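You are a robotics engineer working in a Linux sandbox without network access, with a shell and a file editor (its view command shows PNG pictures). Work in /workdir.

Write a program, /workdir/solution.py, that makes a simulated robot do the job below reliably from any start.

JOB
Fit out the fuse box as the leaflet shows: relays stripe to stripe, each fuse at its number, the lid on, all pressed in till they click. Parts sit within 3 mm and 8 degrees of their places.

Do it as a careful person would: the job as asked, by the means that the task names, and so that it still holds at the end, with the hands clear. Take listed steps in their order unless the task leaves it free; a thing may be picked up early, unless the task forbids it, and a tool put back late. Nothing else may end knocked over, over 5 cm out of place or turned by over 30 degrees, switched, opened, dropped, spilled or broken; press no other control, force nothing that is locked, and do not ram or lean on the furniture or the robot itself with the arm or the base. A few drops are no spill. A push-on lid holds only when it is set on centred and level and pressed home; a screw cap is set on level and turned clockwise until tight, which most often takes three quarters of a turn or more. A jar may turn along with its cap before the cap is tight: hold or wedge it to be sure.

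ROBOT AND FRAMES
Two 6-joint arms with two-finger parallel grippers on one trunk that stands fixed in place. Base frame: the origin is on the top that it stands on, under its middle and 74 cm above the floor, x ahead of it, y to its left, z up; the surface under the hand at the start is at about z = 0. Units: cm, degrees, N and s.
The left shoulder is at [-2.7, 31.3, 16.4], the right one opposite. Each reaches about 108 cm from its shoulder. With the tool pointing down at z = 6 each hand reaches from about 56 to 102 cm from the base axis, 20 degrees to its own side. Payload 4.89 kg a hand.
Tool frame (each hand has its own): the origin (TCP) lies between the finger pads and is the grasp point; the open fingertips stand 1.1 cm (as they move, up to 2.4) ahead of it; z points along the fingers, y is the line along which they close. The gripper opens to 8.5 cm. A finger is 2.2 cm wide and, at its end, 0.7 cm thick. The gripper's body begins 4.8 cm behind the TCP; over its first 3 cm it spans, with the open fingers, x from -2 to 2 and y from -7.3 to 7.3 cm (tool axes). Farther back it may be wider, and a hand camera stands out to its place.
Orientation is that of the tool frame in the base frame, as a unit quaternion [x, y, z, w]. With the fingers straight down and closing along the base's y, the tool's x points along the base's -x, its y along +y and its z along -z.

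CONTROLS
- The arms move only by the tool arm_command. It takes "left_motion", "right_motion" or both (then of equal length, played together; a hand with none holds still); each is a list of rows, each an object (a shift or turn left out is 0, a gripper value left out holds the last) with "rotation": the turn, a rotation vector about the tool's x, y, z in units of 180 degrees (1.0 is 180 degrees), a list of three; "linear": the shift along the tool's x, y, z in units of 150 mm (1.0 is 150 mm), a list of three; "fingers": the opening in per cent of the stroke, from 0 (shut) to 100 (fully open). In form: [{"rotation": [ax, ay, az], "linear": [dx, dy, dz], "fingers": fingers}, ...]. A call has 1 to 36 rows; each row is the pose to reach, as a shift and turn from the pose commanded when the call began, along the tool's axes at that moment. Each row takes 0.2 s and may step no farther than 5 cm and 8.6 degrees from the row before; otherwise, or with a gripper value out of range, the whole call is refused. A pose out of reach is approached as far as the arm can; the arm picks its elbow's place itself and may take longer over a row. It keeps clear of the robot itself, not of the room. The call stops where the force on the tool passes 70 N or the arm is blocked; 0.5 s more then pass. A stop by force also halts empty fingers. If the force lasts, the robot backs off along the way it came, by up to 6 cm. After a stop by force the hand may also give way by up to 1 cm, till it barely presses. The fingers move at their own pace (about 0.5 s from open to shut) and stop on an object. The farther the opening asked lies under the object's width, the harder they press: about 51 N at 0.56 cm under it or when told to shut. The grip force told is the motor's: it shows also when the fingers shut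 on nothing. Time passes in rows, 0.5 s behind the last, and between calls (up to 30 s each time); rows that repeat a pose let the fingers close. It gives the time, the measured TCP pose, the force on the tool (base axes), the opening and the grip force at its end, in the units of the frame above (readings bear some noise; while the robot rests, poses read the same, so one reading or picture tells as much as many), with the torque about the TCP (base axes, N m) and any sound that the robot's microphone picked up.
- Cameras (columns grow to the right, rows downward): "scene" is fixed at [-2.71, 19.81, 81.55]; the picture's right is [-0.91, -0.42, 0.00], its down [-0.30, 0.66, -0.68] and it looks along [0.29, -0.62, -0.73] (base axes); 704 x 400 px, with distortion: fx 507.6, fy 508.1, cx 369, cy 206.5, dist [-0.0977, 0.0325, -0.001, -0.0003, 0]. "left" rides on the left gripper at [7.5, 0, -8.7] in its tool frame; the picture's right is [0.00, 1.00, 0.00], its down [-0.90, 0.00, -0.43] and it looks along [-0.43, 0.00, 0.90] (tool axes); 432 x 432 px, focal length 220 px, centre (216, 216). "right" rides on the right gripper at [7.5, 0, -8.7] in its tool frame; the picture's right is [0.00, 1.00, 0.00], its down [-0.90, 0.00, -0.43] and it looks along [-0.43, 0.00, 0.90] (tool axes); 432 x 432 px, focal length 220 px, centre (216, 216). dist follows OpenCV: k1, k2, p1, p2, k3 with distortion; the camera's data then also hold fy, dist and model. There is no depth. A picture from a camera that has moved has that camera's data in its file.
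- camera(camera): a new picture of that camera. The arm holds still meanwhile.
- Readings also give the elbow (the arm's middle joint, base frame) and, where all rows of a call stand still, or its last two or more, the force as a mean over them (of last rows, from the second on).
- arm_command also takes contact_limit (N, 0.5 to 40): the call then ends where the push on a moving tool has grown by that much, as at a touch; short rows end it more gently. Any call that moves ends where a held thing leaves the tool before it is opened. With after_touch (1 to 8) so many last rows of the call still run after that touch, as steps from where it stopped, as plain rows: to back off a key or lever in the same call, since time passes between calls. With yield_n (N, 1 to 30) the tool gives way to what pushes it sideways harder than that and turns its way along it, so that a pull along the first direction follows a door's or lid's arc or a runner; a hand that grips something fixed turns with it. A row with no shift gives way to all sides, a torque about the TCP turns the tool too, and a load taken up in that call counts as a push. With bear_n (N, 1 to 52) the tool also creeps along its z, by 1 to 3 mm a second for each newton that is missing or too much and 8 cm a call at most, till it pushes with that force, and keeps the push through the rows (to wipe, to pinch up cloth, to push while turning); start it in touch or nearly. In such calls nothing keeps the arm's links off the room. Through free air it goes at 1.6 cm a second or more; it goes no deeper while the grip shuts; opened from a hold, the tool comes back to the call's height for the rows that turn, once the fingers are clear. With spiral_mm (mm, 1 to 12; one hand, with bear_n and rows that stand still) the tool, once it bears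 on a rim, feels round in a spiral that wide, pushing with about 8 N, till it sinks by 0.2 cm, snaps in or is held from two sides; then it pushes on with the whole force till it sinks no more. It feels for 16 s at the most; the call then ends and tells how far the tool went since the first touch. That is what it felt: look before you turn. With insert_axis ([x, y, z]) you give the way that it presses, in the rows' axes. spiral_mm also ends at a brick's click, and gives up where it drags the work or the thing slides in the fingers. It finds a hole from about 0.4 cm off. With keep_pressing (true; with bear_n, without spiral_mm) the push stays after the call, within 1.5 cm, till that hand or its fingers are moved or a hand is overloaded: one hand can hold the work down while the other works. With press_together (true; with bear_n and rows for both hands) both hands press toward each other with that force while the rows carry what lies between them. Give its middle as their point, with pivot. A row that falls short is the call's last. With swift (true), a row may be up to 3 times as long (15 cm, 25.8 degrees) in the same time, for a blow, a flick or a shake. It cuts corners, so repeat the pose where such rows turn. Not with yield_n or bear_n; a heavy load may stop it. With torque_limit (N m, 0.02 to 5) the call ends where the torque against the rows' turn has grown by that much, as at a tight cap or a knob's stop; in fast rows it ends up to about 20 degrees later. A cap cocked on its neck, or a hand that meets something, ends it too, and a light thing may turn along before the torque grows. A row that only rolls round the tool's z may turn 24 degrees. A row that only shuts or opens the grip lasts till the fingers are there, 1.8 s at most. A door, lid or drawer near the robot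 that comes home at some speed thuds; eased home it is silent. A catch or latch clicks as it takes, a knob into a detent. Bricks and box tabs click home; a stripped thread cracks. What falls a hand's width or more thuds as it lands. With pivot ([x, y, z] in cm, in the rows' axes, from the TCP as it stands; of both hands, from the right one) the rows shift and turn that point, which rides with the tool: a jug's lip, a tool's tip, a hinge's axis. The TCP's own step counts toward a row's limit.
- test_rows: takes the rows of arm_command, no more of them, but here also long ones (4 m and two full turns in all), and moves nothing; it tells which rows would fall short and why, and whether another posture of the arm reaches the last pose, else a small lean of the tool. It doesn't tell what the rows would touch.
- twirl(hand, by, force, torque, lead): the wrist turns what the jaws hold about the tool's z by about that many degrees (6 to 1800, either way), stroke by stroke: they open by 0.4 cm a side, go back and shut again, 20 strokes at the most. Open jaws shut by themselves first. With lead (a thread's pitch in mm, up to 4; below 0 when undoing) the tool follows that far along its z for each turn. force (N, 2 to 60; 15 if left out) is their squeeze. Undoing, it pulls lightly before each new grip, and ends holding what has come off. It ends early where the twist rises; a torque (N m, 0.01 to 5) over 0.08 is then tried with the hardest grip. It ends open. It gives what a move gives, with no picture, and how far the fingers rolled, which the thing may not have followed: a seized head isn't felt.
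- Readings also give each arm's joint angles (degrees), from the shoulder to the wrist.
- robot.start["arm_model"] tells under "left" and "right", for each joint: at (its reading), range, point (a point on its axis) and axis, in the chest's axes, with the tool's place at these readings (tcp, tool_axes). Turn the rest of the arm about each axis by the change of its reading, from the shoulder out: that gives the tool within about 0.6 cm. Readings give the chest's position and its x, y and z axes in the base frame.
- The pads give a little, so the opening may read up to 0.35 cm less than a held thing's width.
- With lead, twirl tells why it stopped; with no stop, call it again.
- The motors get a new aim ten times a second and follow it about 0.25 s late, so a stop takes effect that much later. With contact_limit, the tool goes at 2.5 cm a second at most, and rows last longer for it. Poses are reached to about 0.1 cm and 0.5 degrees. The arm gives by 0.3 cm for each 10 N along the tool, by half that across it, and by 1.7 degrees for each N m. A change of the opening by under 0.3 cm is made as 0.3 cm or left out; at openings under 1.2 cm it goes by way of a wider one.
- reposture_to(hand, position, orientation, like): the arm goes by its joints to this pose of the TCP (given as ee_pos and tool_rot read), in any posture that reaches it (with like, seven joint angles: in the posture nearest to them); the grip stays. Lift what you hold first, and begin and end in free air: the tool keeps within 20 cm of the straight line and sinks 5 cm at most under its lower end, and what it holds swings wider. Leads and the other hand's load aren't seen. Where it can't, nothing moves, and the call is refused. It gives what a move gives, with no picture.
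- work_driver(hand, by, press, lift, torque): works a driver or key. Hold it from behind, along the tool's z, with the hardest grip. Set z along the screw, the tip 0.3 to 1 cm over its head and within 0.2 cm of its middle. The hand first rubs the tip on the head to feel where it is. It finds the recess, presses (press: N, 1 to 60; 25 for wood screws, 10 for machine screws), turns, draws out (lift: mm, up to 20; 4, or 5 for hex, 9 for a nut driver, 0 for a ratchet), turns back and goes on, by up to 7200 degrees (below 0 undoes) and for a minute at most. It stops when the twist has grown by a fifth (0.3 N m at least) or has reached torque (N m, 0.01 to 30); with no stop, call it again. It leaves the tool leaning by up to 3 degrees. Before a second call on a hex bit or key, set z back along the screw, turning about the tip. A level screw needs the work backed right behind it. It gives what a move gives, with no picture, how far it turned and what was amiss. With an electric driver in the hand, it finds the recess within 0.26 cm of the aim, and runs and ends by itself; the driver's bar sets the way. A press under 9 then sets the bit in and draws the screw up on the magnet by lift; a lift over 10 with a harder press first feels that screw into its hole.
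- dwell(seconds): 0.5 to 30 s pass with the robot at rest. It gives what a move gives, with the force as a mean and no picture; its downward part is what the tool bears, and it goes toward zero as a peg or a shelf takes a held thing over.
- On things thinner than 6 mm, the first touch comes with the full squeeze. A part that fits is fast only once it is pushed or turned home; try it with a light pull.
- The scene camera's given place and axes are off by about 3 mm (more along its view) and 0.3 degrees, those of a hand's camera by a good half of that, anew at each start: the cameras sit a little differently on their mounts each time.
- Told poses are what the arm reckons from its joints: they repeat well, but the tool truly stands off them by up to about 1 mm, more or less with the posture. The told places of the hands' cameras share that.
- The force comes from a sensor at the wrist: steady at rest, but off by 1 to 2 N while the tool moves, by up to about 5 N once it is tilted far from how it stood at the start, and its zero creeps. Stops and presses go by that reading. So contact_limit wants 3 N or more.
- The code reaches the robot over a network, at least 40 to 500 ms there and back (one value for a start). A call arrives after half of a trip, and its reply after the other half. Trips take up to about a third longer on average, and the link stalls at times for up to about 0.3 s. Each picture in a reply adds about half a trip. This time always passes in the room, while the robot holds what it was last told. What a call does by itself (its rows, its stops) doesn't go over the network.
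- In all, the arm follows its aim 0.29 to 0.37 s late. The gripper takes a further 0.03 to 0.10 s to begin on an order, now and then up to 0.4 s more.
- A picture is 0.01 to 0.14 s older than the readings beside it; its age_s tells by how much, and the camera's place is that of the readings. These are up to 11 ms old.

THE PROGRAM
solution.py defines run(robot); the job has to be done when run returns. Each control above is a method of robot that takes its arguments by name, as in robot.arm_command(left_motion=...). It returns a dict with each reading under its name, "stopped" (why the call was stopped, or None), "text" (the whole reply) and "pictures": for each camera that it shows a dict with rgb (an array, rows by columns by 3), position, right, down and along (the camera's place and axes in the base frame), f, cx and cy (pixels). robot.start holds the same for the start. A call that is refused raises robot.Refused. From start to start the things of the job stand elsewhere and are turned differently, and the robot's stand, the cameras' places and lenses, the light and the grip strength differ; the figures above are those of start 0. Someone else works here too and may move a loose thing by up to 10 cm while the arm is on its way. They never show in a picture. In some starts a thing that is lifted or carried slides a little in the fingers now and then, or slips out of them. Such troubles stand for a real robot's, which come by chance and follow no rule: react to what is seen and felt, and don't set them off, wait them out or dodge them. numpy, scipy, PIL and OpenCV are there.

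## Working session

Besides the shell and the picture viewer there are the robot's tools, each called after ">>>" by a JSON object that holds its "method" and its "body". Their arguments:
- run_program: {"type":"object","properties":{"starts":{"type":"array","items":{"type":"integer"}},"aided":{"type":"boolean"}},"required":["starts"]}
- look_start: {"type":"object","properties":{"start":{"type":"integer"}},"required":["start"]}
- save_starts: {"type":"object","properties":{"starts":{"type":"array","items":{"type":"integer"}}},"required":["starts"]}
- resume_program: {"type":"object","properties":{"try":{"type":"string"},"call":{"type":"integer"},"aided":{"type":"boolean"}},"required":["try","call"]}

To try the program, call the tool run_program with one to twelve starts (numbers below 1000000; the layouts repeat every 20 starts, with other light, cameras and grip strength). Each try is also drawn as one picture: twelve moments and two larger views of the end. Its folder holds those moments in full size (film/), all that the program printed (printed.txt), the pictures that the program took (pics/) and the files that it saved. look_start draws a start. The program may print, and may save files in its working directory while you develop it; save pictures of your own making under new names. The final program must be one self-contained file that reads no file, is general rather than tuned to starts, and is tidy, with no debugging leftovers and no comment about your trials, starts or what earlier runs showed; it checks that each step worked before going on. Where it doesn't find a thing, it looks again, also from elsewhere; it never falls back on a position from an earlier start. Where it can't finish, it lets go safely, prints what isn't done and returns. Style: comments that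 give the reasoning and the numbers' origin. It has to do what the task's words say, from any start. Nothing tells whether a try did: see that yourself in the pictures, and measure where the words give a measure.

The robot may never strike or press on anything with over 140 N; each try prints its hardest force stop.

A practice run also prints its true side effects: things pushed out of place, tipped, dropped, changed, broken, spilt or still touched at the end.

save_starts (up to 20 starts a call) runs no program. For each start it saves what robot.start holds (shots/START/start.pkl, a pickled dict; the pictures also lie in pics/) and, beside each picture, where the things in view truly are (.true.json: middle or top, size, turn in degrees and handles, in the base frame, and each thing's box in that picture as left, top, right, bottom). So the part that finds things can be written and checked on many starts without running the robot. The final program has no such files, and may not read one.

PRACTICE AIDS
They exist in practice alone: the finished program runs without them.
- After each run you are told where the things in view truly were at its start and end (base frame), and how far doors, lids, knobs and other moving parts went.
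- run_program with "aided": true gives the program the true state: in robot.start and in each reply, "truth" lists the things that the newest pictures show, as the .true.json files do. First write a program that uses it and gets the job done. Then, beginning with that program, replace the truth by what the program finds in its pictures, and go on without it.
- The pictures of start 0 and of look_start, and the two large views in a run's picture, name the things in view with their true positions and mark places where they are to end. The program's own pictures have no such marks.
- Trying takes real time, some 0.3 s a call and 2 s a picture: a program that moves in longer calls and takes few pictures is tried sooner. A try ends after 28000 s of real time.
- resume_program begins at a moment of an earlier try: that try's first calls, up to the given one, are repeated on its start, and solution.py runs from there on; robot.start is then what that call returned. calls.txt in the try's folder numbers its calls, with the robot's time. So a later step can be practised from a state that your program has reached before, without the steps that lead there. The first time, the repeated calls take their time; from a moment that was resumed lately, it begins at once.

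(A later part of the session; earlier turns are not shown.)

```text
   push36 at [28.15, -49.06, 7.25] err [-0.05 -0.02  0.52] [0.  0.4 0. ] F [-4.7, 2.2, 18.2] w 0.91 62.6  {'heard': 'snap'}
   END {'centre': [27.8, -49.0, 4.9], 'yaw': -90.0, 'tilt': 0}
== red fuse
   pre red fuse (array([-0.28,  0.04, -6.89]), -90.0, 0) w 2.36
   grip red fuse (array([-0.25,  0.04, -2.36]), -90.0, 0) w 0.91
   hover red fuse (array([-0.25,  0.  , -2.31]), -90.0, 0) w 0.91
   fit [ 0.06 -0.1  -0.01] 45
   enter at [28.17, -51.77, 8.19] err [-0.16  0.03  0.24] [ 0.1  0.4 -0. ] F [-3.8, 1.0, 7.6] w 0.91 62.7  {}
   push36 at [28.12, -51.77, 7.25] err [-0.07  0.03  0.5 ] [0.  0.4 0. ] F [-4.2, 2.8, 17.0] w 0.91 62.6  {'heard': 'snap'}
   END {'centre': [27.8, -51.8, 4.9], 'yaw': -90.0, 'tilt': 0}
== lid
   fit [-0.16 -0.08  0.18] 31
   look fuse box lid (array([ -1.62,  -2.92, -14.72]), -69.0, 0) w 8.51
   pre fuse box lid (array([ 0.11,  0.01, -7.97]), -69.0, 0) w 4.01
  down at [28.19, -68.92, 7.3] err [-0.11 -0.02  0.  ] [-0.2 -0.   0.2] F [0.0, 0.6, -0.4] w 4.01 0.0  {}
   grip fuse box lid (array([ 0.01,  0.01, -4.01]), -69.0, 0) w 1.6
   over fuse box lid (array([ 0.02,  0.05, -4.09]), -90.0, 0) w 1.6
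   hover fuse box lid (array([ 0.01,  0.11, -4.02]), -90.0, 0) w 1.6
SHORT [-0.05 -0.04 -1.44] [ 0.   -0.16  0.  ] 0, 1.0]]
head pan, tilt: [-67.6, 64.0]
stopped in row 6 (right hand): the force on the tool changed by as much as was asked; the commanded pose now lies on the row's line, as far along as the tool got
  enter at [29.96, -45.05, 11.04] err [-0.04 -0.05  1.44] [-0.2 -0.  -0. ] F [0.0, 0.4, 0.3] w 1.6 62.7 stopped in row 6 (right hand): the force on the tool changed by as much as was asked; the commanded pose now lies on the row's line, as far along as the tool got {'stopped in row 6 (right hand)': "the force on the tool changed by as much as was asked; the commanded pose now lies on the row's line, as far along as the tool got"}
   push36 at [29.98, -45.08, 10.91] err [-0.02 -0.08  0.97] [-0.2  0.1 -0.2] F [-7.0, 1.7, 25.9] w 1.6 62.9  {'heard': 'snap'}
   TRUE fuse box lid [30.0, -45.0, 6.9] -90.0 0 [3.6, 10.1]

start 5: the program ran to its end; ended at 274 s after 167 calls; force stops 0; side effects: none; picture: runs/009_start5/film.png
truly, at the start (base frame, cm): orange fuse middle [16.9, -27.3, 2.3], turned -90.0 degrees; yellow fuse middle [16.9, -17.7, 2.3], turned -90.0 degrees; blue fuse middle [23.1, -22.5, 2.3], turned -90.0 degrees; green fuse middle [16.9, -22.5, 2.3], turned -90.0 degrees; brown fuse middle [23.1, -27.3, 2.3], turned -90.0 degrees; red fuse middle [23.1, -17.7, 2.3], turned -90.0 degrees; black relay middle [14.5, -62.5, 2.6], turned -90.0 degrees; grey relay middle [14.5, -74.5, 2.6], turned -90.0 degrees; black relay middle [14.5, -68.5, 2.6], turned -90.0 degrees; fuse box lid middle [25.6, -71.5, 3.3], turned -95.0 degrees; ball mast middle [26.5, 3.0, 5.3], turned -90.0 degrees; brass finial middle [27.5,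 10.0, 2.1], turned -90.0 degrees; vane arrow middle [35.0, 19.5, 2.5], turned -90.0 degrees; vane bearing middle [18.5, 3.0, 0.5], turned -90.0 degrees; compass cover middle [20.0, 10.0, 0.6], turned -90.0 degrees; east arm middle [27.9, 24.2, 4.3], turned -90.0 degrees
truly, at the end (base frame, cm): orange fuse middle [27.8, -38.2, 4.9], turned -90.0 degrees; yellow fuse middle [27.8, -40.9, 4.9], turned -90.0 degrees; blue fuse middle [27.8, -43.6, 4.9], turned -90.0 degrees; green fuse middle [27.8, -46.3, 4.9], turned -90.0 degrees; brown fuse middle [27.8, -49.0, 4.9], turned -90.0 degrees; red fuse middle [24.2, -61.2, 0.4], turned -167.0 degrees; black relay middle [33.5, -39.6, 5.2], turned -90.0 degrees; grey relay middle [33.5, -45.0, 5.2], turned -90.0 degrees; black relay middle [33.5, -50.4, 5.2], turned -90.0 degrees; fuse box lid middle [30.0, -45.0, 6.9], turned -90.0 degrees; leaflet middle [50.1, -45.0, 13.3], turned -90.0 degrees; ball mast middle [26.5, 3.0, 5.3], turned -90.0 degrees; brass finial middle [27.5, 10.0, 2.1], turned -90.0 degrees; vane arrow middle [35.0, 19.5, 2.5], turned -90.0 degrees; vane bearing middle [18.5, 3.0, 0.5], turned -90.0 degrees; compass cover middle [20.0, 10.0, 0.6], turned -90.0 degrees
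ap'}
   END {'centre': [27.8, -46.3, 4.9], 'yaw': -90.0, 'tilt': 0}
== brown fuse
   pre brown fuse (array([-0.31, -0.02, -6.83]), -90.0, 0) w 2.37
   grip brown fuse (array([-0.27, -0.01, -2.33]), -90.0, 0) w 0.93
   hover brown fuse (array([-0.22,  0.03, -2.32]), -90.0, 0) w 0.93
   fit [-0.1   0.09  0.23] 80
   enter at [28.15, -49.07, 8.18] err [-0.21 -0.    0.23] [0.  0.3 0.1] F [-5.8, 1.9, 9.7] w 0.93 51.3  {}
   push36 at [28.11, -49.09, 7.25] err [-0.11 -0.02  0.52] [0.  0.2 0.1] F [-4.7, 2.6, 17.7] w 0.93 51.5  {'heard': 'snap'}
   END {'centre': [27.8, -49.0, 4.9], 'yaw': -90.0, 'tilt': 0}
== red fuse
   pre red fuse (array([-0.2 ,  0.02, -6.78]), -90.0, 0) w 2.37
   grip red fuse (array([-0.25, -0.01, -2.31]), -90.0, 1) w 0.93
   hover red fuse (array([-0.25,  0.02, -2.34]), -90.0, 1) w 0.93
   fit [-0.11  0.09  0.1 ] 63
   enter at [28.33, -51.79, 8.4] err [-0.1  -0.01  0.45] [0.1 0.1 0.2] F [-4.4, 2.8, 16.3] w 0.93 51.6  {}
   BLOCKED
   push58 at [28.33, -51.87, 8.4] err [ 0.12 -0.09  1.68] [0.  0.3 0.1] F [-1.8, 6.8, 51.0] w 0.93 51.9  {}
   END {'centre': [24.2, -61.2, 0.4], 'yaw': -167.0, 'tilt': 88}
== lid
   fit [-0.02  0.05  0.3 ] 100
   look fuse box lid (array([ -3.82, -12.33, -14.63]), -95.0, 0) w 8.49
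   pre fuse box lid (array([ 0.17, -0.01, -7.97]), -95.0, 0) w 3.99
  down at [25.91, -78.32, 7.24] err [-0.09 -0.02 -0.06] [ 0.  -0.   0.2] F [-0.1, 0.5, 0.1] w 3.99 0.1  {}
   grip fuse box lid (array([ 0.  ,  0.02, -3.96]), -95.0, 0) w 1.59
   over fuse box lid (array([-0.01, -0.03, -3.95]), -90.0, 0) w 1.59
   hover fuse box lid (array([-0.02, -0.01, -3.96]), -90.0, 0) w 1.59
SHORT [ 0.05 -0.06 -1.46] [-0.65 -0.32  0.16] 0, 1.0]]
head pan, tilt: [-37.3, 58.3]
stopped in row 6 (right hand): the force on the tool changed by as much as was asked; the commanded pose now lies on the row's line, as far along as the tool got
  enter at [29.94, -44.95, 11.06] err [-0.06  0.05  1.46] [-0.3 -0.6 -0.2] F [2.8, -1.0, -0.7] w 1.59 51.8 stopped in row 6 (right hand): the force on the tool changed by as much as was asked; the commanded pose now lies on the row's line, as far along as the tool got {'stopped in row 6 (right hand)': "the force on the tool changed by as much as was asked; the commanded pose now lies on the row's line, as far along as the tool got"}
   push36 at [30.06, -45.01, 10.86] err [ 0.06 -0.01  0.98] [ 0.1  0.1 -0.2] F [-2.6, 6.6, 28.9] w 1.59 51.8  {'heard': 'snap'}
   TRUE fuse box lid [30.0, -45.0, 6.9] -90.0 0 [3.6, 10.1]

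start 6: the program ran to its end; ended at 234 s after 163 calls; force stops 0; side effects: none; picture: runs/009_start6/film.png
truly, at the start (base frame, cm): orange fuse middle [16.9, -27.3, 2.3], turned -90.0 degrees; yellow fuse middle [16.9, -17.7, 2.3], turned -90.0 degrees; blue fuse middle [23.1, -22.5, 2.3], turned -90.0 degrees; green fuse middle [16.9, -22.5, 2.3], turned -90.0 degrees; brown fuse middle [23.1, -27.3, 2.3], turned -90.0 degrees; red fuse middle [23.1, -17.7, 2.3], turned -90.0 degrees; black relay middle [14.5, -62.5, 2.6], turned -90.0 degrees; grey relay middle [14.5, -74.5, 2.6], turned -90.0 degrees; black relay middle [14.5, -68.5, 2.6], turned -90.0 degrees; fuse box lid middle [31.3, -68.9, 3.3], turned -87.0 degrees; leaflet middle [50.1, -45.0, 13.3], turned -90.0 degrees; ball mast middle [26.5, 3.0, 5.3], turned -90.0 degrees; brass finial middle [27.5, 10.0, 2.1], turned -90.0 degrees; vane arrow middle [35.0, 19.5, 2.5], turned -90.0 degrees; vane bearing middle [18.5, 3.0, 0.5], turned -90.0 degrees; compass cover middle [20.0, 10.0, 0.6], turned -90.0 degrees
truly, at the end (base frame, cm): orange fuse middle [27.8, -38.2, 4.9], turned -90.0 degrees; yellow fuse middle [27.8, -40.9, 4.9], turned -90.0 degrees; blue fuse middle [27.8, -43.6, 4.9], turned -90.0 degrees; green fuse middle [27.8, -46.3, 4.9], turned -90.0 degrees; brown fuse middle [27.8, -49.0, 4.9], turned -90.0 degrees; red fuse middle [27.8, -51.8, 4.9], turned -90.0 degrees; black relay middle [33.5, -39.6, 5.2], turned -90.0 degrees; grey relay middle [33.5, -45.0, 5.2], turned -90.0 degrees; black relay middle [33.5, -50.4, 5.2], turned -90.0 degrees; fuse box lid middle [30.0, -45.0, 6.9], turned -90.0 degrees; leaflet middle [50.1, -45.0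, 13.3], turned -90.0 degrees; ball mast middle [26.5, 3.0, 5.3], turned -90.0 degrees; brass finial middle [27.5, 10.0, 2.1], turned -90.0 degrees; vane arrow middle [35.0, 19.5, 2.5], turned -90.0 degrees; vane bearing middle [18.5, 3.0, 0.5], turned -90.0 degrees; compass cover middle [20.0, 10.0, 0.6], turned -90.0 degrees
D {'centre': [27.8, -46.4, 4.9], 'yaw': -90.0, 'tilt': 0}
== brown fuse
   pre brown fuse (array([-0.32,  0.03, -6.82]), -90.0, 0) w 2.36
   grip brown fuse (array([-0.26,  0.04, -2.33]), -90.0, 1) w 0.92
   hover brown fuse (array([-0.23,  0.06, -2.28]), -90.0, 1) w 0.92
   fit [ 0.05 -0.08 -0.17] 115
   enter at [28.16, -49.1, 8.17] err [-0.19 -0.06  0.22] [-0.1  0.4  0. ] F [-5.4, 1.0, 9.6] w 0.92 59.1  {}
   push36 at [28.09, -49.08, 7.21] err [-0.12 -0.04  0.53] [-0.1  0.1  0. ] F [-5.4, 3.2, 18.1] w 0.92 59.3  {'heard': 'snap'}
   END {'centre': [27.8, -49.1, 4.9], 'yaw': -90.0, 'tilt': 0}
== red fuse
   pre red fuse (array([-0.25,  0.02, -6.82]), -90.0, 0) w 2.36
   grip red fuse (array([-0.29, -0.01, -2.32]), -90.0, 0) w 0.92
   hover red fuse (array([-0.31, -0.03, -2.29]), -90.0, 0) w 0.92
   fit [ 0.05 -0.07 -0.19] 111
   enter at [28.23, -51.79, 8.19] err [-0.14 -0.06  0.24] [-0.1  0.4  0. ] F [-3.0, 1.5, 8.8] w 0.92 59.8  {}
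   push36 at [28.15, -51.79, 7.27] err [-0.08 -0.06  0.49] [-0.1  0.4  0. ] F [-2.5, 3.0, 16.4] w 0.92 59.4  {'heard': 'snap'}
   END {'centre': [27.8, -51.8, 4.9], 'yaw': -90.0, 'tilt': 0}
== lid
   fit [-0.04 -0.08 -0.05] 63
   look fuse box lid (array([  1.44,  -2.86, -14.68]), -87.0, 0) w 8.48
   pre fuse box lid (array([ 0.16,  0.01, -7.97]), -87.0, 0) w 4.0
  down at [31.15, -68.94, 7.28] err [-0.15 -0.04 -0.02] [-0.2 -0.  -0. ] F [1.1, 0.7, 1.7] w 4.0 0.1  {}
   grip fuse box lid (array([-0.05,  0.04, -4.  ]), -87.0, 0) w 1.59
   over fuse box lid (array([-0.1 ,  0.04, -3.98]), -90.0, 0) w 1.59
   hover fuse box lid (array([-0.1 ,  0.03, -3.99]), -90.0, 0) w 1.59
SHORT [-0.03 -0.03 -1.43] [-0.08 -0.08 -0.16] .0], [0.0, 1.0, 0.0], [0.0, 0.0, 1.0]]
stopped in row 6 (right hand): the force on the tool changed by as much as was asked; the commanded pose now lies on the row's line, as far along as the tool got
  enter at [29.97, -45.03, 11.03] err [-0.03 -0.03  1.43] [-0.1 -0.1  0.2] F [1.3, 0.6, 2.2] w 1.59 59.8 stopped in row 6 (right hand): the force on the tool changed by as much as was asked; the commanded pose now lies on the row's line, as far along as the tool got {'stopped in row 6 (right hand)': "the force on the tool changed by as much as was asked; the commanded pose now lies on the row's line, as far along as the tool got"}
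   push36 at [30.02, -45.03, 10.89] err [ 0.02 -0.03  0.96] [-0.1 -0.1  0.2] F [-2.7, 1.9, 27.0] w 1.59 60.3  {'heard': 'snap'}
   TRUE fuse box lid [30.0, -45.0, 6.9] -90.0 0 [3.6, 10.1]

start 7: the program ran to its end; ended at 249 s after 169 calls; force stops 0; side effects: none; picture: runs/009_start7/film.png
truly, at the start (base frame, cm): orange fuse middle [16.9, -27.3, 2.3], turned -90.0 degrees; yellow fuse middle [16.9, -17.7, 2.3], turned -90.0 degrees; blue fuse middle [23.1, -22.5, 2.3], turned -90.0 degrees; green fuse middle [16.9, -22.5, 2.3], turned -90.0 degrees; brown fuse middle [23.1, -27.3, 2.3], turned -90.0 degrees; red fuse middle [23.1, -17.7, 2.3], turned -90.0 degrees; black relay middle [14.5, -62.5, 2.6], turned -90.0 degrees; grey relay middle [14.5, -74.5, 2.6], turned -90.0 degrees; black relay middle [14.5, -68.5, 2.6], turned -90.0 degrees; fuse box lid middle [27.1, -71.3, 3.3], turned -75.0 degrees; ball mast middle [26.5, 3.0, 5.3], turned -90.0 degrees; brass finial middle [27.5, 10.0, 2.1], turned -90.0 degrees; vane arrow middle [35.0, 19.5, 2.5], turned -90.0 degrees; east arm middle [27.9, 24.2, 4.3], turned -90.0 degrees; vane bearing middle [18.5, 3.0, 0.5], turned -90.0 degrees; compass cover middle [20.0, 10.0, 0.6], turned -90.0 degrees
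truly, at the end (base frame, cm): orange fuse middle [27.8, -38.2, 5.0], turned -90.0 degrees; yellow fuse middle [27.8, -40.9, 4.9], turned -90.0 degrees; blue fuse middle [27.8, -43.6, 4.9], turned -90.0 degrees; green fuse middle [27.8, -46.3, 4.9], turned -90.0 degrees; brown fuse middle [27.8, -49.0, 4.9], turned -90.0 degrees; red fuse middle [27.8, -51.8, 4.9], turned -90.0 degrees; black relay middle [33.5, -39.6, 5.2], turned -90.0 degrees; grey relay middle [33.5, -45.0, 5.2], turned -90.0 degrees; black relay middle [33.5, -50.4, 5.2], turned -90.0 degrees; fuse box lid middle [30.0, -45.0, 6.9], turned -90.0 degrees; leaflet middle [50.1, -45.0, 13.3], turned -90.0 degrees; ball mast middle [26.5, 3.0, 5.3], turned -90.0 degrees; brass finial middle [27.5, 10.0, 2.1], turned -90.0 degrees; vane arrow middle [35.0, 19.5, 2.5], turned -90.0 degrees; east arm middle [27.9, 24.2, 4.3], turned -90.0 degrees; vane bearing middle [18.5, 3.0, 0.5], turned -90.0 degrees
: 'snap'}
   END {'centre': [27.8, -46.3, 4.9], 'yaw': -90.0, 'tilt': 0}
== brown fuse
   pre brown fuse (array([-0.29, -0.04, -6.85]), -90.0, 0) w 2.37
   grip brown fuse (array([-0.25,  0.06, -2.4 ]), -90.0, 0) w 0.91
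   hover brown fuse (array([-0.26, -0.03, -2.39]), -90.0, 0) w 0.91
   fit [ 0.23  0.12 -0.13] 114
   enter at [28.18, -49.05, 8.24] err [-0.14  0.08  0.29] [0.2 0.2 0.1] F [-3.8, 0.5, 8.7] w 0.91 61.7  {}
   push36 at [28.12, -49.06, 7.33] err [-0.06  0.07  0.5 ] [ 0.2 -0.1  0.1] F [-2.3, 4.3, 16.3] w 0.91 61.8  {'heard': 'snap'}
   END {'centre': [27.8, -49.1, 4.9], 'yaw': -90.0, 'tilt': 0}
== red fuse
   pre red fuse (array([-0.26,  0.  , -6.9 ]), -90.0, 0) w 2.37
   grip red fuse (array([-0.28, -0.02, -2.37]), -90.0, 0) w 0.91
   hover red fuse (array([-0.27, -0.03, -2.39]), -90.0, 0) w 0.91
   fit [ 0.21  0.15 -0.08] 115
   enter at [28.14, -51.77, 8.2] err [-0.17  0.06  0.25] [0.2 0.3 0.1] F [-4.3, 1.2, 8.2] w 0.91 61.9  {}
   push36 at [28.12, -51.78, 7.28] err [-0.05  0.05  0.52] [0.2 0.2 0.1] F [-1.8, 4.8, 17.3] w 0.91 62.0  {'heard': 'snap'}
   END {'centre': [27.8, -51.8, 4.9], 'yaw': -90.0, 'tilt': 0}
== lid
   fit [ 0.13 -0.2   0.  ] 102
   look fuse box lid (array([ -2.79,  -5.31, -14.69]), -75.0, 0) w 8.48
   pre fuse box lid (array([ 0.11, -0.03, -8.  ]), -75.0, 0) w 4.0
  down at [27.0, -71.26, 7.3] err [-0.1   0.04  0.  ] [ 0.  -0.2  0.1] F [-0.7, -0.4, 0.9] w 4.0 0.1  {}
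   grip fuse box lid (array([ 0.01, -0.04, -4.01]), -75.0, 0) w 1.6
   over fuse box lid (array([-0.05, -0.04, -4.08]), -90.0, 0) w 1.6
   hover fuse box lid (array([-0.05, -0.02, -4.  ]), -90.0, 0) w 1.6
SHORT [ 0.01 -0.07 -1.43] [-0.24  0.08 -0.08] 0, 1.0]]
head pan, tilt: [-53.0, 58.0]
stopped in row 6 (right hand): the force on the tool changed by as much as was asked; the commanded pose now lies on the row's line, as far along as the tool got
  enter at [29.93, -44.99, 11.03] err [-0.07  0.01  1.43] [ 0.1 -0.2  0.1] F [-0.3, 0.1, 1.3] w 1.6 61.7 stopped in row 6 (right hand): the force on the tool changed by as much as was asked; the commanded pose now lies on the row's line, as far along as the tool got {'stopped in row 6 (right hand)': "the force on the tool changed by as much as was asked; the commanded pose now lies on the row's line, as far along as the tool got"}
   push48 at [30.01, -44.94, 10.91] err [0.01 0.06 1.34] [-0.2 -0.   0.2] F [-7.1, 9.5, 38.6] w 1.6 61.7  {'heard': 'snap'}
   TRUE fuse box lid [30.0, -45.0, 6.9] -90.0 0 [3.6, 10.1]

start 8: the program ran to its end; ended at 242 s after 170 calls; force stops 0; side effects: none; picture: runs/009_start8/film.png
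truly, at the start (base frame, cm): orange fuse middle [16.9, -27.3, 2.3], turned -90.0 degrees; yellow fuse middle [16.9, -17.7, 2.3], turned -90.0 degrees; blue fuse middle [23.1, -22.5, 2.3], turned -90.0 degrees; green fuse middle [16.9, -22.5, 2.3], turned -90.0 degrees; brown fuse middle [23.1, -27.3, 2.3], turned -90.0 degrees; red fuse middle [23.1, -17.7, 2.3], turned -90.0 degrees; black relay middle [14.5, -62.5, 2.6], turned -90.0 degrees; grey relay middle [14.5, -74.5, 2.6], turned -90.0 degrees; black relay middle [14.5, -68.5, 2.6], turned -90.0 degrees; fuse box lid middle [30.8, -69.3, 3.3], turned -83.0 degrees; ball mast middle [26.5, 3.0, 5.3], turned -90.0 degrees; brass finial middle [27.5, 10.0, 2.1], turned -90.0 degrees; vane arrow middle [35.0, 19.5, 2.5], turned -90.0 degrees; vane bearing middle [18.5, 3.0, 0.5], turned -90.0 degrees; compass cover middle [20.0, 10.0, 0.6], turned -90.0 degrees
truly, at the end (base frame, cm): orange fuse middle [27.8, -38.2, 5.0], turned -90.0 degrees; yellow fuse middle [27.8, -40.9, 4.9], turned -90.0 degrees; blue fuse middle [27.8, -43.6, 5.0], turned -90.0 degrees; green fuse middle [27.8, -46.3, 4.9], turned -90.0 degrees; brown fuse middle [27.4, -48.1, 6.1], turned 49.0 degrees; red fuse middle [27.8, -51.7, 4.9], turned -90.0 degrees; black relay middle [33.5, -39.6, 5.2], turned -90.0 degrees; grey relay middle [33.5, -45.0, 5.2], turned -90.0 degrees; black relay middle [33.5, -50.4, 5.2], turned -90.0 degrees; fuse box lid middle [30.0, -44.9, 7.1], turned -90.0 degrees; leaflet middle [50.0, -46.9, 13.3], turned -91.0 degrees; ball mast middle [26.5, 3.0, 5.3], turned -90.0 degrees; brass finial middle [27.5, 10.0, 2.1], turned -90.0 degrees; vane arrow middle [35.0, 19.5, 2.5], turned -90.0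 degrees; vane bearing middle [18.5, 3.0, 0.5], turned -90.0 degrees; compass cover middle [20.0, 10.0, 0.6], turned -90.0 degrees
  {'heard': 'snap'}
   END {'centre': [27.8, -46.4, 4.9], 'yaw': -90.0, 'tilt': 0}
== brown fuse
   pre brown fuse (array([-0.24,  0.  , -6.81]), -90.0, 0) w 2.41
   grip brown fuse (array([-0.25,  0.03, -2.38]), -90.0, 1) w 0.93
   hover brown fuse (array([-0.2 ,  0.08, -2.32]), -90.0, 1) w 0.93
   fit [-0.12  0.21  0.05] 133
   enter at [28.33, -49.13, 8.46] err [-0.05 -0.01  0.51] [ 0.2 -0.1  0.1] F [-4.3, 2.6, 16.1] w 0.93 45.4  {}
   BLOCKED
   push58 at [28.35, -49.18, 8.44] err [ 0.19 -0.06  1.67] [0.1 0.4 0.1] F [-3.2, 5.5, 49.6] w 0.93 45.8  {}
   END {'centre': [28.0, -49.9, 4.8], 'yaw': -89.0, 'tilt': 88}
== red fuse
   pre red fuse (array([-0.27, -0.01, -6.81]), -90.0, 0) w 2.41
   grip red fuse (array([-0.28,  0.  , -2.33]), -90.0, 1) w 0.93
   hover red fuse (array([-0.31,  0.05, -2.34]), -90.0, 1) w 0.93
   fit [-0.16  0.19  0.06] 118
   enter at [28.16, -51.79, 8.16] err [-0.21 -0.04  0.21] [0.1 0.3 0.1] F [-4.0, 1.4, 7.4] w 0.93 45.7  {}
   push36 at [28.13, -51.77, 7.25] err [-0.1  -0.02  0.52] [0.  0.1 0. ] F [-2.7, 0.4, 15.7] w 0.93 45.9  {'heard': 'snap'}
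   END {'centre': [27.8, -51.7, 4.9], 'yaw': -90.0, 'tilt': 0}
== lid
   fit [-0.05 -0.03 -0.01] 105
   look fuse box lid (array([ -2.01,  -9.09, -14.68]), -83.0, 0) w 8.51
   pre fuse box lid (array([ 0.12, -0.02, -7.94]), -83.0, 0) w 4.0
  down at [27.81, -75.12, 7.28] err [-0.09 -0.02 -0.02] [ 0.1 -0.1 -0.1] F [-0.3, 0.2, 0.2] w 4.0 0.1  {}
   grip fuse box lid (array([-0.01,  0.01, -3.99]), -83.0, 0) w 1.59
   over fuse box lid (array([-0.02, -0.04, -4.77]), -90.0, 0) w 1.59
   hover fuse box lid (array([ 0.02,  0.01, -4.75]), -90.0, 0) w 1.59
SHORT [ 0.03 -0.02 -2.41] [-0.24 -0.08 -0.16] 0, 1.0]]
head pan, tilt: [-63.2, 55.7]
stopped in row 3 (right hand): the force on the tool changed by as much as was asked; the commanded pose now lies on the row's line, as far along as the tool got
  enter at [29.98, -44.97, 12.01] err [-0.02  0.03  2.41] [-0.1 -0.2  0.2] F [1.4, 0.1, 0.4] w 1.59 45.8 stopped in row 3 (right hand): the force on the tool changed by as much as was asked; the commanded pose now lies on the row's line, as far along as the tool got {'stopped in row 3 (right hand)': "the force on the tool changed by as much as was asked; the commanded pose now lies on the row's line, as far along as the tool got"}
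   push58 at [30.14, -44.94, 11.86] err [0.14 0.06 1.73] [-0.3  0.3  0.2] F [-1.6, 11.3, 46.6] w 1.59 45.8  {}
   TRUE fuse box lid [30.0, -44.9, 7.1] -90.0 2 [3.6, 10.7]

start 9: the program ran to its end; ended at 278 s after 163 calls; force stops 0; side effects: none; picture: runs/009_start9/film.png
truly, at the start (base frame, cm): orange fuse middle [16.9, -27.3, 2.3], turned -90.0 degrees; yellow fuse middle [16.9, -17.7, 2.3], turned -90.0 degrees; blue fuse middle [23.1, -22.5, 2.3], turned -90.0 degrees; green fuse middle [16.9, -22.5, 2.3], turned -90.0 degrees; brown fuse middle [23.1, -27.3, 2.3], turned -90.0 degrees; red fuse middle [23.1, -17.7, 2.3], turned -90.0 degrees; black relay middle [14.5, -62.5, 2.6], turned -90.0 degrees; grey relay middle [14.5, -74.5, 2.6], turned -90.0 degrees; black relay middle [14.5, -68.5, 2.6], turned -90.0 degrees; fuse box lid middle [29.7, -72.7, 3.3], turned -104.0 degrees; ball mast middle [26.5, 3.0, 5.3], turned -90.0 degrees; brass finial middle [27.5, 10.0, 2.1], turned -90.0 degrees; vane arrow middle [35.0, 19.5, 2.5], turned -90.0 degrees; east arm middle [27.9, 24.2, 4.3], turned -90.0 degrees; vane bearing middle [18.5, 3.0, 0.5], turned -90.0 degrees; compass cover middle [20.0, 10.0, 0.6], turned -90.0 degrees
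truly, at the end (base frame, cm): orange fuse middle [27.8, -38.3, 4.9], turned -90.0 degrees; yellow fuse middle [27.8, -41.0, 4.9], turned -90.0 degrees; blue fuse middle [27.8, -43.7, 4.9], turned -90.0 degrees; green fuse middle [27.8, -46.4, 4.9], turned -90.0 degrees; brown fuse middle [27.8, -49.1, 4.9], turned -90.0 degrees; red fuse middle [27.8, -51.8, 4.9], turned -90.0 degrees; black relay middle [33.5, -39.6, 5.2], turned -90.0 degrees; grey relay middle [33.5, -45.0, 5.2], turned -90.0 degrees; black relay middle [33.5, -50.4, 5.2], turned -90.0 degrees; fuse box lid middle [30.0, -45.0, 6.9], turned -90.0 degrees; leaflet middle [50.1, -45.0, 13.3], turned -90.0 degrees; ball mast middle [26.5, 3.0, 5.3], turned -90.0 degrees; brass finial middle [27.5, 10.0, 2.1], turned -90.0 degrees; vane arrow middle [35.0, 19.5, 2.5], turned -90.0 degrees; east arm middle [27.9, 24.2, 4.3], turned -90.0 degrees; vane bearing middle [18.5, 3.0, 0.5], turned -90.0 degrees
}
   END {'centre': [27.8, -46.4, 4.9], 'yaw': -90.0, 'tilt': 0}
== brown fuse
   pre brown fuse (array([-0.37,  0.  , -6.85]), -90.0, 0) w 2.35
   grip brown fuse (array([-0.33,  0.03, -2.35]), -90.0, 0) w 0.92
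   hover brown fuse (array([-0.26,  0.  , -2.37]), -90.0, 0) w 0.92
   fit [-0.2   0.12  0.25] 105
   enter at [28.17, -49.1, 8.15] err [-0.15 -0.    0.2 ] [-0.1  0.3  0. ] F [-3.5, 0.1, 8.5] w 0.92 51.6  {}
   push36 at [28.1, -49.13, 7.25] err [-0.08 -0.03  0.6 ] [-0.1  0.1  0. ] F [-5.3, 3.2, 20.6] w 0.92 52.1  {'heard': 'snap'}
   END {'centre': [27.8, -49.1, 4.9], 'yaw': -90.0, 'tilt': 0}
== red fuse
   pre red fuse (array([-0.32,  0.04, -6.91]), -90.0, 0) w 2.35
   grip red fuse (array([-0.33,  0.03, -2.36]), -90.0, 1) w 0.92
   hover red fuse (array([-0.28,  0.04, -2.33]), -90.0, 1) w 0.92
   fit [-0.22  0.09  0.3 ] 126
   enter at [28.18, -51.78, 8.2] err [-0.12 -0.02  0.25] [-0.1  0.3  0. ] F [-3.3, 1.6, 9.6] w 0.92 51.6  {}
   push48 at [28.12, -51.81, 7.24] err [ 0.   -0.05  1.04] [-0.2  0.2  0. ] F [-6.1, 2.0, 32.7] w 0.92 51.9  {'heard': 'snap'}
   END {'centre': [27.8, -51.8, 4.9], 'yaw': -90.0, 'tilt': 0}
== lid
   fit [-0.07  0.01 -0.16] 77
   look fuse box lid (array([ -4.45, -11.97, -14.7 ]), -103.0, 0) w 8.47
   pre fuse box lid (array([ 0.08,  0.  , -7.94]), -103.0, 0) w 4.01
  down at [25.42, -77.99, 7.27] err [-0.08  0.01 -0.03] [0.  0.2 0. ] F [-0.2, -0.6, 0.6] w 4.01 0.0  {}
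   grip fuse box lid (array([-0.02, -0.02, -3.97]), -103.0, 0) w 1.6
   over fuse box lid (array([ 0.04,  0.  , -3.95]), -90.0, 0) w 1.6
   hover fuse box lid (array([-0.06,  0.  , -3.97]), -90.0, 0) w 1.6
SHORT [-0.01 -0.01 -1.39] [ 0.16  0.   -0.08] 0, 1.0]]
head pan, tilt: [-63.8, 62.6]
stopped in row 6 (right hand): the force on the tool changed by as much as was asked; the commanded pose now lies on the row's line, as far along as the tool got
  enter at [29.99, -45.01, 10.99] err [-0.01 -0.01  1.39] [0.  0.2 0.1] F [-0.5, -0.4, 2.5] w 1.6 51.9 stopped in row 6 (right hand): the force on the tool changed by as much as was asked; the commanded pose now lies on the row's line, as far along as the tool got {'stopped in row 6 (right hand)': "the force on the tool changed by as much as was asked; the commanded pose now lies on the row's line, as far along as the tool got"}
   push24 at [30.03, -45.01, 10.87] err [ 0.03 -0.01  0.6 ] [0.  0.  0.1] F [-3.6, 0.5, 17.5] w 1.6 52.0  {'heard': 'snap'}
   TRUE fuse box lid [30.0, -45.0, 6.9] -90.0 0 [3.6, 10.1]

start 10: the program ran to its end; ended at 233 s after 166 calls; force stops 0; side effects: none; picture: runs/009_start10/film.png
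truly, at the start (base frame, cm): orange fuse middle [16.9, -27.3, 2.3], turned -90.0 degrees; yellow fuse middle [16.9, -17.7, 2.3], turned -90.0 degrees; blue fuse middle [23.1, -22.5, 2.3], turned -90.0 degrees; green fuse middle [16.9, -22.5, 2.3], turned -90.0 degrees; brown fuse middle [23.1, -27.3, 2.3], turned -90.0 degrees; red fuse middle [23.1, -17.7, 2.3], turned -90.0 degrees; black relay middle [14.5, -62.5, 2.6], turned -90.0 degrees; grey relay middle [14.5, -74.5, 2.6], turned -90.0 degrees; black relay middle [14.5, -68.5, 2.6], turned -90.0 degrees; fuse box lid middle [25.8, -71.0, 3.3], turned -94.0 degrees; ball mast middle [26.5, 3.0, 5.3], turned -90.0 degrees; brass finial middle [27.5, 10.0, 2.1], turned -90.0 degrees; vane arrow middle [35.0, 19.5, 2.5], turned -90.0 degrees; vane bearing middle [18.5, 3.0, 0.5], turned -90.0 degrees; compass cover middle [20.0, 10.0, 0.6], turned -90.0 degrees; leaflet middle [50.1, -44.6, 13.3], turned -90.0 degrees
truly, at the end (base frame, cm): orange fuse middle [27.8, -38.2, 4.9], turned -90.0 degrees; yellow fuse middle [27.8, -40.9, 4.9], turned -90.0 degrees; blue fuse middle [27.8, -43.6, 4.9], turned -90.0 degrees; green fuse middle [27.8, -46.3, 4.9], turned -90.0 degrees; brown fuse middle [27.8, -49.0, 4.9], turned -90.0 degrees; red fuse middle [27.8, -51.7, 4.9], turned -90.0 degrees; black relay middle [33.5, -39.6, 5.2], turned -90.0 degrees; grey relay middle [33.5, -45.0, 5.2], turned -90.0 degrees; black relay middle [33.5, -50.4, 5.2], turned -90.0 degrees; fuse box lid middle [30.0, -45.0, 6.9], turned -90.0 degrees; leaflet middle [50.1, -44.6, 13.3], turned -90.0 degrees; ball mast middle [26.5, 3.0, 5.3], turned -90.0 degrees; brass finial middle [27.5, 10.0, 2.1], turned -90.0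 degrees; vane arrow middle [35.0, 19.5, 2.5], turned -90.0 degrees; vane bearing middle [18.5, 3.0, 0.5], turned -90.0 degrees; compass cover middle [20.0, 10.0, 0.6], turned -90.0 degrees
': 'snap'}
   END {'centre': [27.8, -46.4, 4.9], 'yaw': -90.0, 'tilt': 0}
== brown fuse
   pre brown fuse (array([-0.37, -0.05, -6.86]), -90.0, 0) w 2.37
   grip brown fuse (array([-0.34, -0.03, -2.36]), -90.0, 1) w 0.93
   hover brown fuse (array([-0.32,  0.07, -2.41]), -90.0, 1) w 0.93
   fit [-0.01  0.06  0.38] 63
   enter at [28.17, -49.06, 8.14] err [-0.09 -0.03  0.19] [0.1 0.4 0.1] F [-2.2, 0.8, 8.2] w 0.93 53.6  {}
   push36 at [28.15, -49.07, 7.26] err [ 0.03 -0.04  0.54] [0.  0.2 0.1] F [-0.1, -0.1, 16.7] w 0.93 53.5  {'heard': 'snap'}
   END {'centre': [27.8, -49.0, 4.9], 'yaw': -90.0, 'tilt': 0}
== red fuse
   pre red fuse (array([-0.31, -0.03, -6.85]), -90.0, 0) w 2.37
   grip red fuse (array([-0.3 , -0.04, -2.34]), -90.0, 0) w 0.93
   hover red fuse (array([-0.38,  0.05, -2.39]), -90.0, 0) w 0.93
   fit [ 0.05  0.15 -0.04] 24
   enter at [28.21, -51.79, 8.18] err [-0.09 -0.04  0.23] [0.1 0.4 0.1] F [-3.0, 0.9, 8.2] w 0.93 53.8  {}
   push36 at [28.17, -51.8, 7.28] err [ 0.01 -0.05  0.53] [-0.1  0.3  0.1] F [-3.5, 0.1, 17.4] w 0.93 53.3  {'heard': 'snap'}
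   END {'centre': [27.8, -51.7, 4.9], 'yaw': -90.0, 'tilt': 0}
== lid
   fit [-0.14 -0.05 -0.07] 28
   look fuse box lid (array([ -4.12,  -5.  , -14.6 ]), -94.0, 0) w 8.51
   pre fuse box lid (array([ 0.05, -0.01, -7.99]), -94.0, 0) w 4.03
  down at [25.77, -71.0, 7.27] err [-0.03  0.   -0.03] [ 0.1  0.2 -0.1] F [-0.1, 0.0, -0.8] w 4.03 0.0  {}
   grip fuse box lid (array([-0.06,  0.  , -3.98]), -94.0, 0) w 1.6
   over fuse box lid (array([-0.03,  0.06, -4.05]), -90.0, 0) w 1.6
   hover fuse box lid (array([-0.04, -0.01, -4.02]), -90.0, 0) w 1.6
SHORT [-0.03  0.   -1.44] [0.16 0.   0.  ] 0, 1.0]]
head pan, tilt: [-78.2, 60.5]
stopped in row 6 (right hand): the force on the tool changed by as much as was asked; the commanded pose now lies on the row's line, as far along as the tool got
  enter at [30.0, -45.03, 11.04] err [ 0.   -0.03  1.44] [ 0.   0.2 -0. ] F [0.4, 0.3, 0.4] w 1.6 54.0 stopped in row 6 (right hand): the force on the tool changed by as much as was asked; the commanded pose now lies on the row's line, as far along as the tool got {'stopped in row 6 (right hand)': "the force on the tool changed by as much as was asked; the commanded pose now lies on the row's line, as far along as the tool got"}
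   push36 at [30.01, -45.01, 10.91] err [ 0.01 -0.01  0.98] [-0.1  0.1  0.2] F [-4.1, 1.1, 25.1] w 1.6 53.7  {'heard': 'snap'}
   TRUE fuse box lid [30.0, -45.0, 6.9] -90.0 0 [3.6, 10.1]

start 11: the program ran to its end; ended at 297 s after 165 calls; force stops 0; side effects: none; picture: runs/009_start11/film.png
truly, at the start (base frame, cm): orange fuse middle [16.9, -27.3, 2.3], turned -90.0 degrees; yellow fuse middle [16.9, -17.7, 2.3], turned -90.0 degrees; blue fuse middle [23.1, -22.5, 2.3], turned -90.0 degrees; green fuse middle [16.9, -22.5, 2.3], turned -90.0 degrees; brown fuse middle [23.1, -27.3, 2.3], turned -90.0 degrees; red fuse middle [23.1, -17.7, 2.3], turned -90.0 degrees; black relay middle [14.5, -62.5, 2.6], turned -90.0 degrees; grey relay middle [14.5, -74.5, 2.6], turned -90.0 degrees; black relay middle [14.5, -68.5, 2.6], turned -90.0 degrees; fuse box lid middle [29.0, -72.0, 3.3], turned -65.0 degrees; ball mast middle [26.5, 3.0, 5.3], turned -90.0 degrees; brass finial middle [27.5, 10.0, 2.1], turned -90.0 degrees; vane arrow middle [35.0, 19.5, 2.5], turned -90.0 degrees; east arm middle [27.9, 24.2, 4.3], turned -90.0 degrees; vane bearing middle [18.5, 3.0, 0.5], turned -90.0 degrees; compass cover middle [20.0, 10.0, 0.6], turned -90.0 degrees
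truly, at the end (base frame, cm): orange fuse middle [27.8, -38.2, 4.9], turned -90.0 degrees; yellow fuse middle [27.8, -40.9, 4.9], turned -90.0 degrees; blue fuse middle [27.8, -43.6, 4.9], turned -90.0 degrees; green fuse middle [27.8, -46.3, 5.0], turned -90.0 degrees; brown fuse middle [27.8, -49.0, 4.9], turned -90.0 degrees; red fuse middle [27.8, -51.8, 4.9], turned -90.0 degrees; black relay middle [33.5, -39.6, 5.2], turned -90.0 degrees; grey relay middle [33.5, -45.0, 5.2], turned -90.0 degrees; black relay middle [33.5, -50.4, 5.2], turned -90.0 degrees; fuse box lid middle [30.0, -45.0, 6.9], turned -90.0 degrees; leaflet middle [50.1, -45.0, 13.3], turned -90.0 degrees; ball mast middle [26.5, 3.0, 5.3], turned -90.0 degrees; brass finial middle [27.5, 10.0, 2.1], turned -90.0 degrees; vane arrow middle [35.0, 19.5, 2.5], turned -90.0 degrees; east arm middle [27.9, 24.2, 4.3], turned -90.0 degrees; vane bearing middle [18.5, 3.0, 0.5], turned -90.0 degrees
}
   END {'centre': [27.8, -46.4, 5.0], 'yaw': -90.0, 'tilt': 0}
== brown fuse
   pre brown fuse (array([-0.34,  0.  , -6.78]), -90.0, 0) w 2.35
   grip brown fuse (array([-0.25,  0.03, -2.34]), -90.0, 0) w 0.92
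   hover brown fuse (array([-0.25,  0.03, -2.32]), -90.0, 0) w 0.92
   fit [-0.22  0.17  0.11] 100
   enter at [28.15, -49.09, 8.18] err [-0.18 -0.02  0.23] [ 0.1  0.2 -0. ] F [-4.7, 1.1, 10.0] w 0.92 56.9  {}
   push36 at [28.08, -49.06, 7.25] err [-0.11  0.01  0.58] [ 0.  -0.1  0. ] F [-4.2, 2.8, 20.6] w 0.92 56.6  {'heard': 'snap'}
   END {'centre': [27.8, -49.1, 4.9], 'yaw': -90.0, 'tilt': 0}
== red fuse
   pre red fuse (array([-0.3 ,  0.03, -6.8 ]), -90.0, 0) w 2.35
   grip red fuse (array([-0.29,  0.03, -2.31]), -90.0, 0) w 0.92
   hover red fuse (array([-0.33, -0.02, -2.33]), -90.0, 0) w 0.92
   fit [-0.2   0.18  0.12] 119
   enter at [28.2, -51.76, 8.17] err [-0.15 -0.04  0.22] [0.  0.2 0. ] F [-3.6, -0.3, 8.8] w 0.92 56.7  {}
   push36 at [28.13, -51.77, 7.2] err [-0.08 -0.05  0.48] [0.  0.1 0. ] F [-4.0, 2.8, 19.1] w 0.92 56.6  {'heard': 'snap'}
   END {'centre': [27.8, -51.8, 4.9], 'yaw': -90.0, 'tilt': 0}
== lid
   fit [-0.04  0.05  0.19] 55
   look fuse box lid (array([ -0.88,  -6.02, -14.62]), -65.0, 0) w 8.53
   pre fuse box lid (array([ 0.1 ,  0.  , -7.94]), -65.0, 0) w 4.08
  down at [28.89, -72.01, 7.24] err [-0.11 -0.01 -0.06] [ 0.   0.  -0.3] F [0.4, -0.3, 0.0] w 4.08 0.1  {}
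   grip fuse box lid (array([ 0.01,  0.01, -3.95]), -65.0, 0) w 1.59
   over fuse box lid (array([ 0.03,  0.04, -3.98]), -90.0, 0) w 1.59
   hover fuse box lid (array([ 0.01, -0.02, -4.06]), -90.0, 0) w 1.59
SHORT [ 0.01 -0.06 -1.4 ] [-0.08  0.08  0.  ] 0, 1.0]]
head pan, tilt: [-75.3, 62.0]
stopped in row 6 (right hand): the force on the tool changed by as much as was asked; the commanded pose now lies on the row's line, as far along as the tool got
  enter at [29.94, -44.99, 11.0] err [-0.06  0.01  1.4 ] [ 0.1 -0.1 -0. ] F [1.2, 0.3, 1.1] w 1.59 56.7 stopped in row 6 (right hand): the force on the tool changed by as much as was asked; the commanded pose now lies on the row's line, as far along as the tool got {'stopped in row 6 (right hand)': "the force on the tool changed by as much as was asked; the commanded pose now lies on the row's line, as far along as the tool got"}
   push36 at [30.01, -45.0, 10.88] err [0.01 0.   1.  ] [ 0.1  0.1 -0.2] F [-7.6, 5.6, 30.0] w 1.59 56.9  {'heard': 'snap'}
   TRUE fuse box lid [30.0, -45.0, 6.9] -90.0 0 [3.6, 10.1]

start 12: the program ran to its end; ended at 234 s after 166 calls; force stops 0; side effects: none; picture: runs/009_start12/film.png
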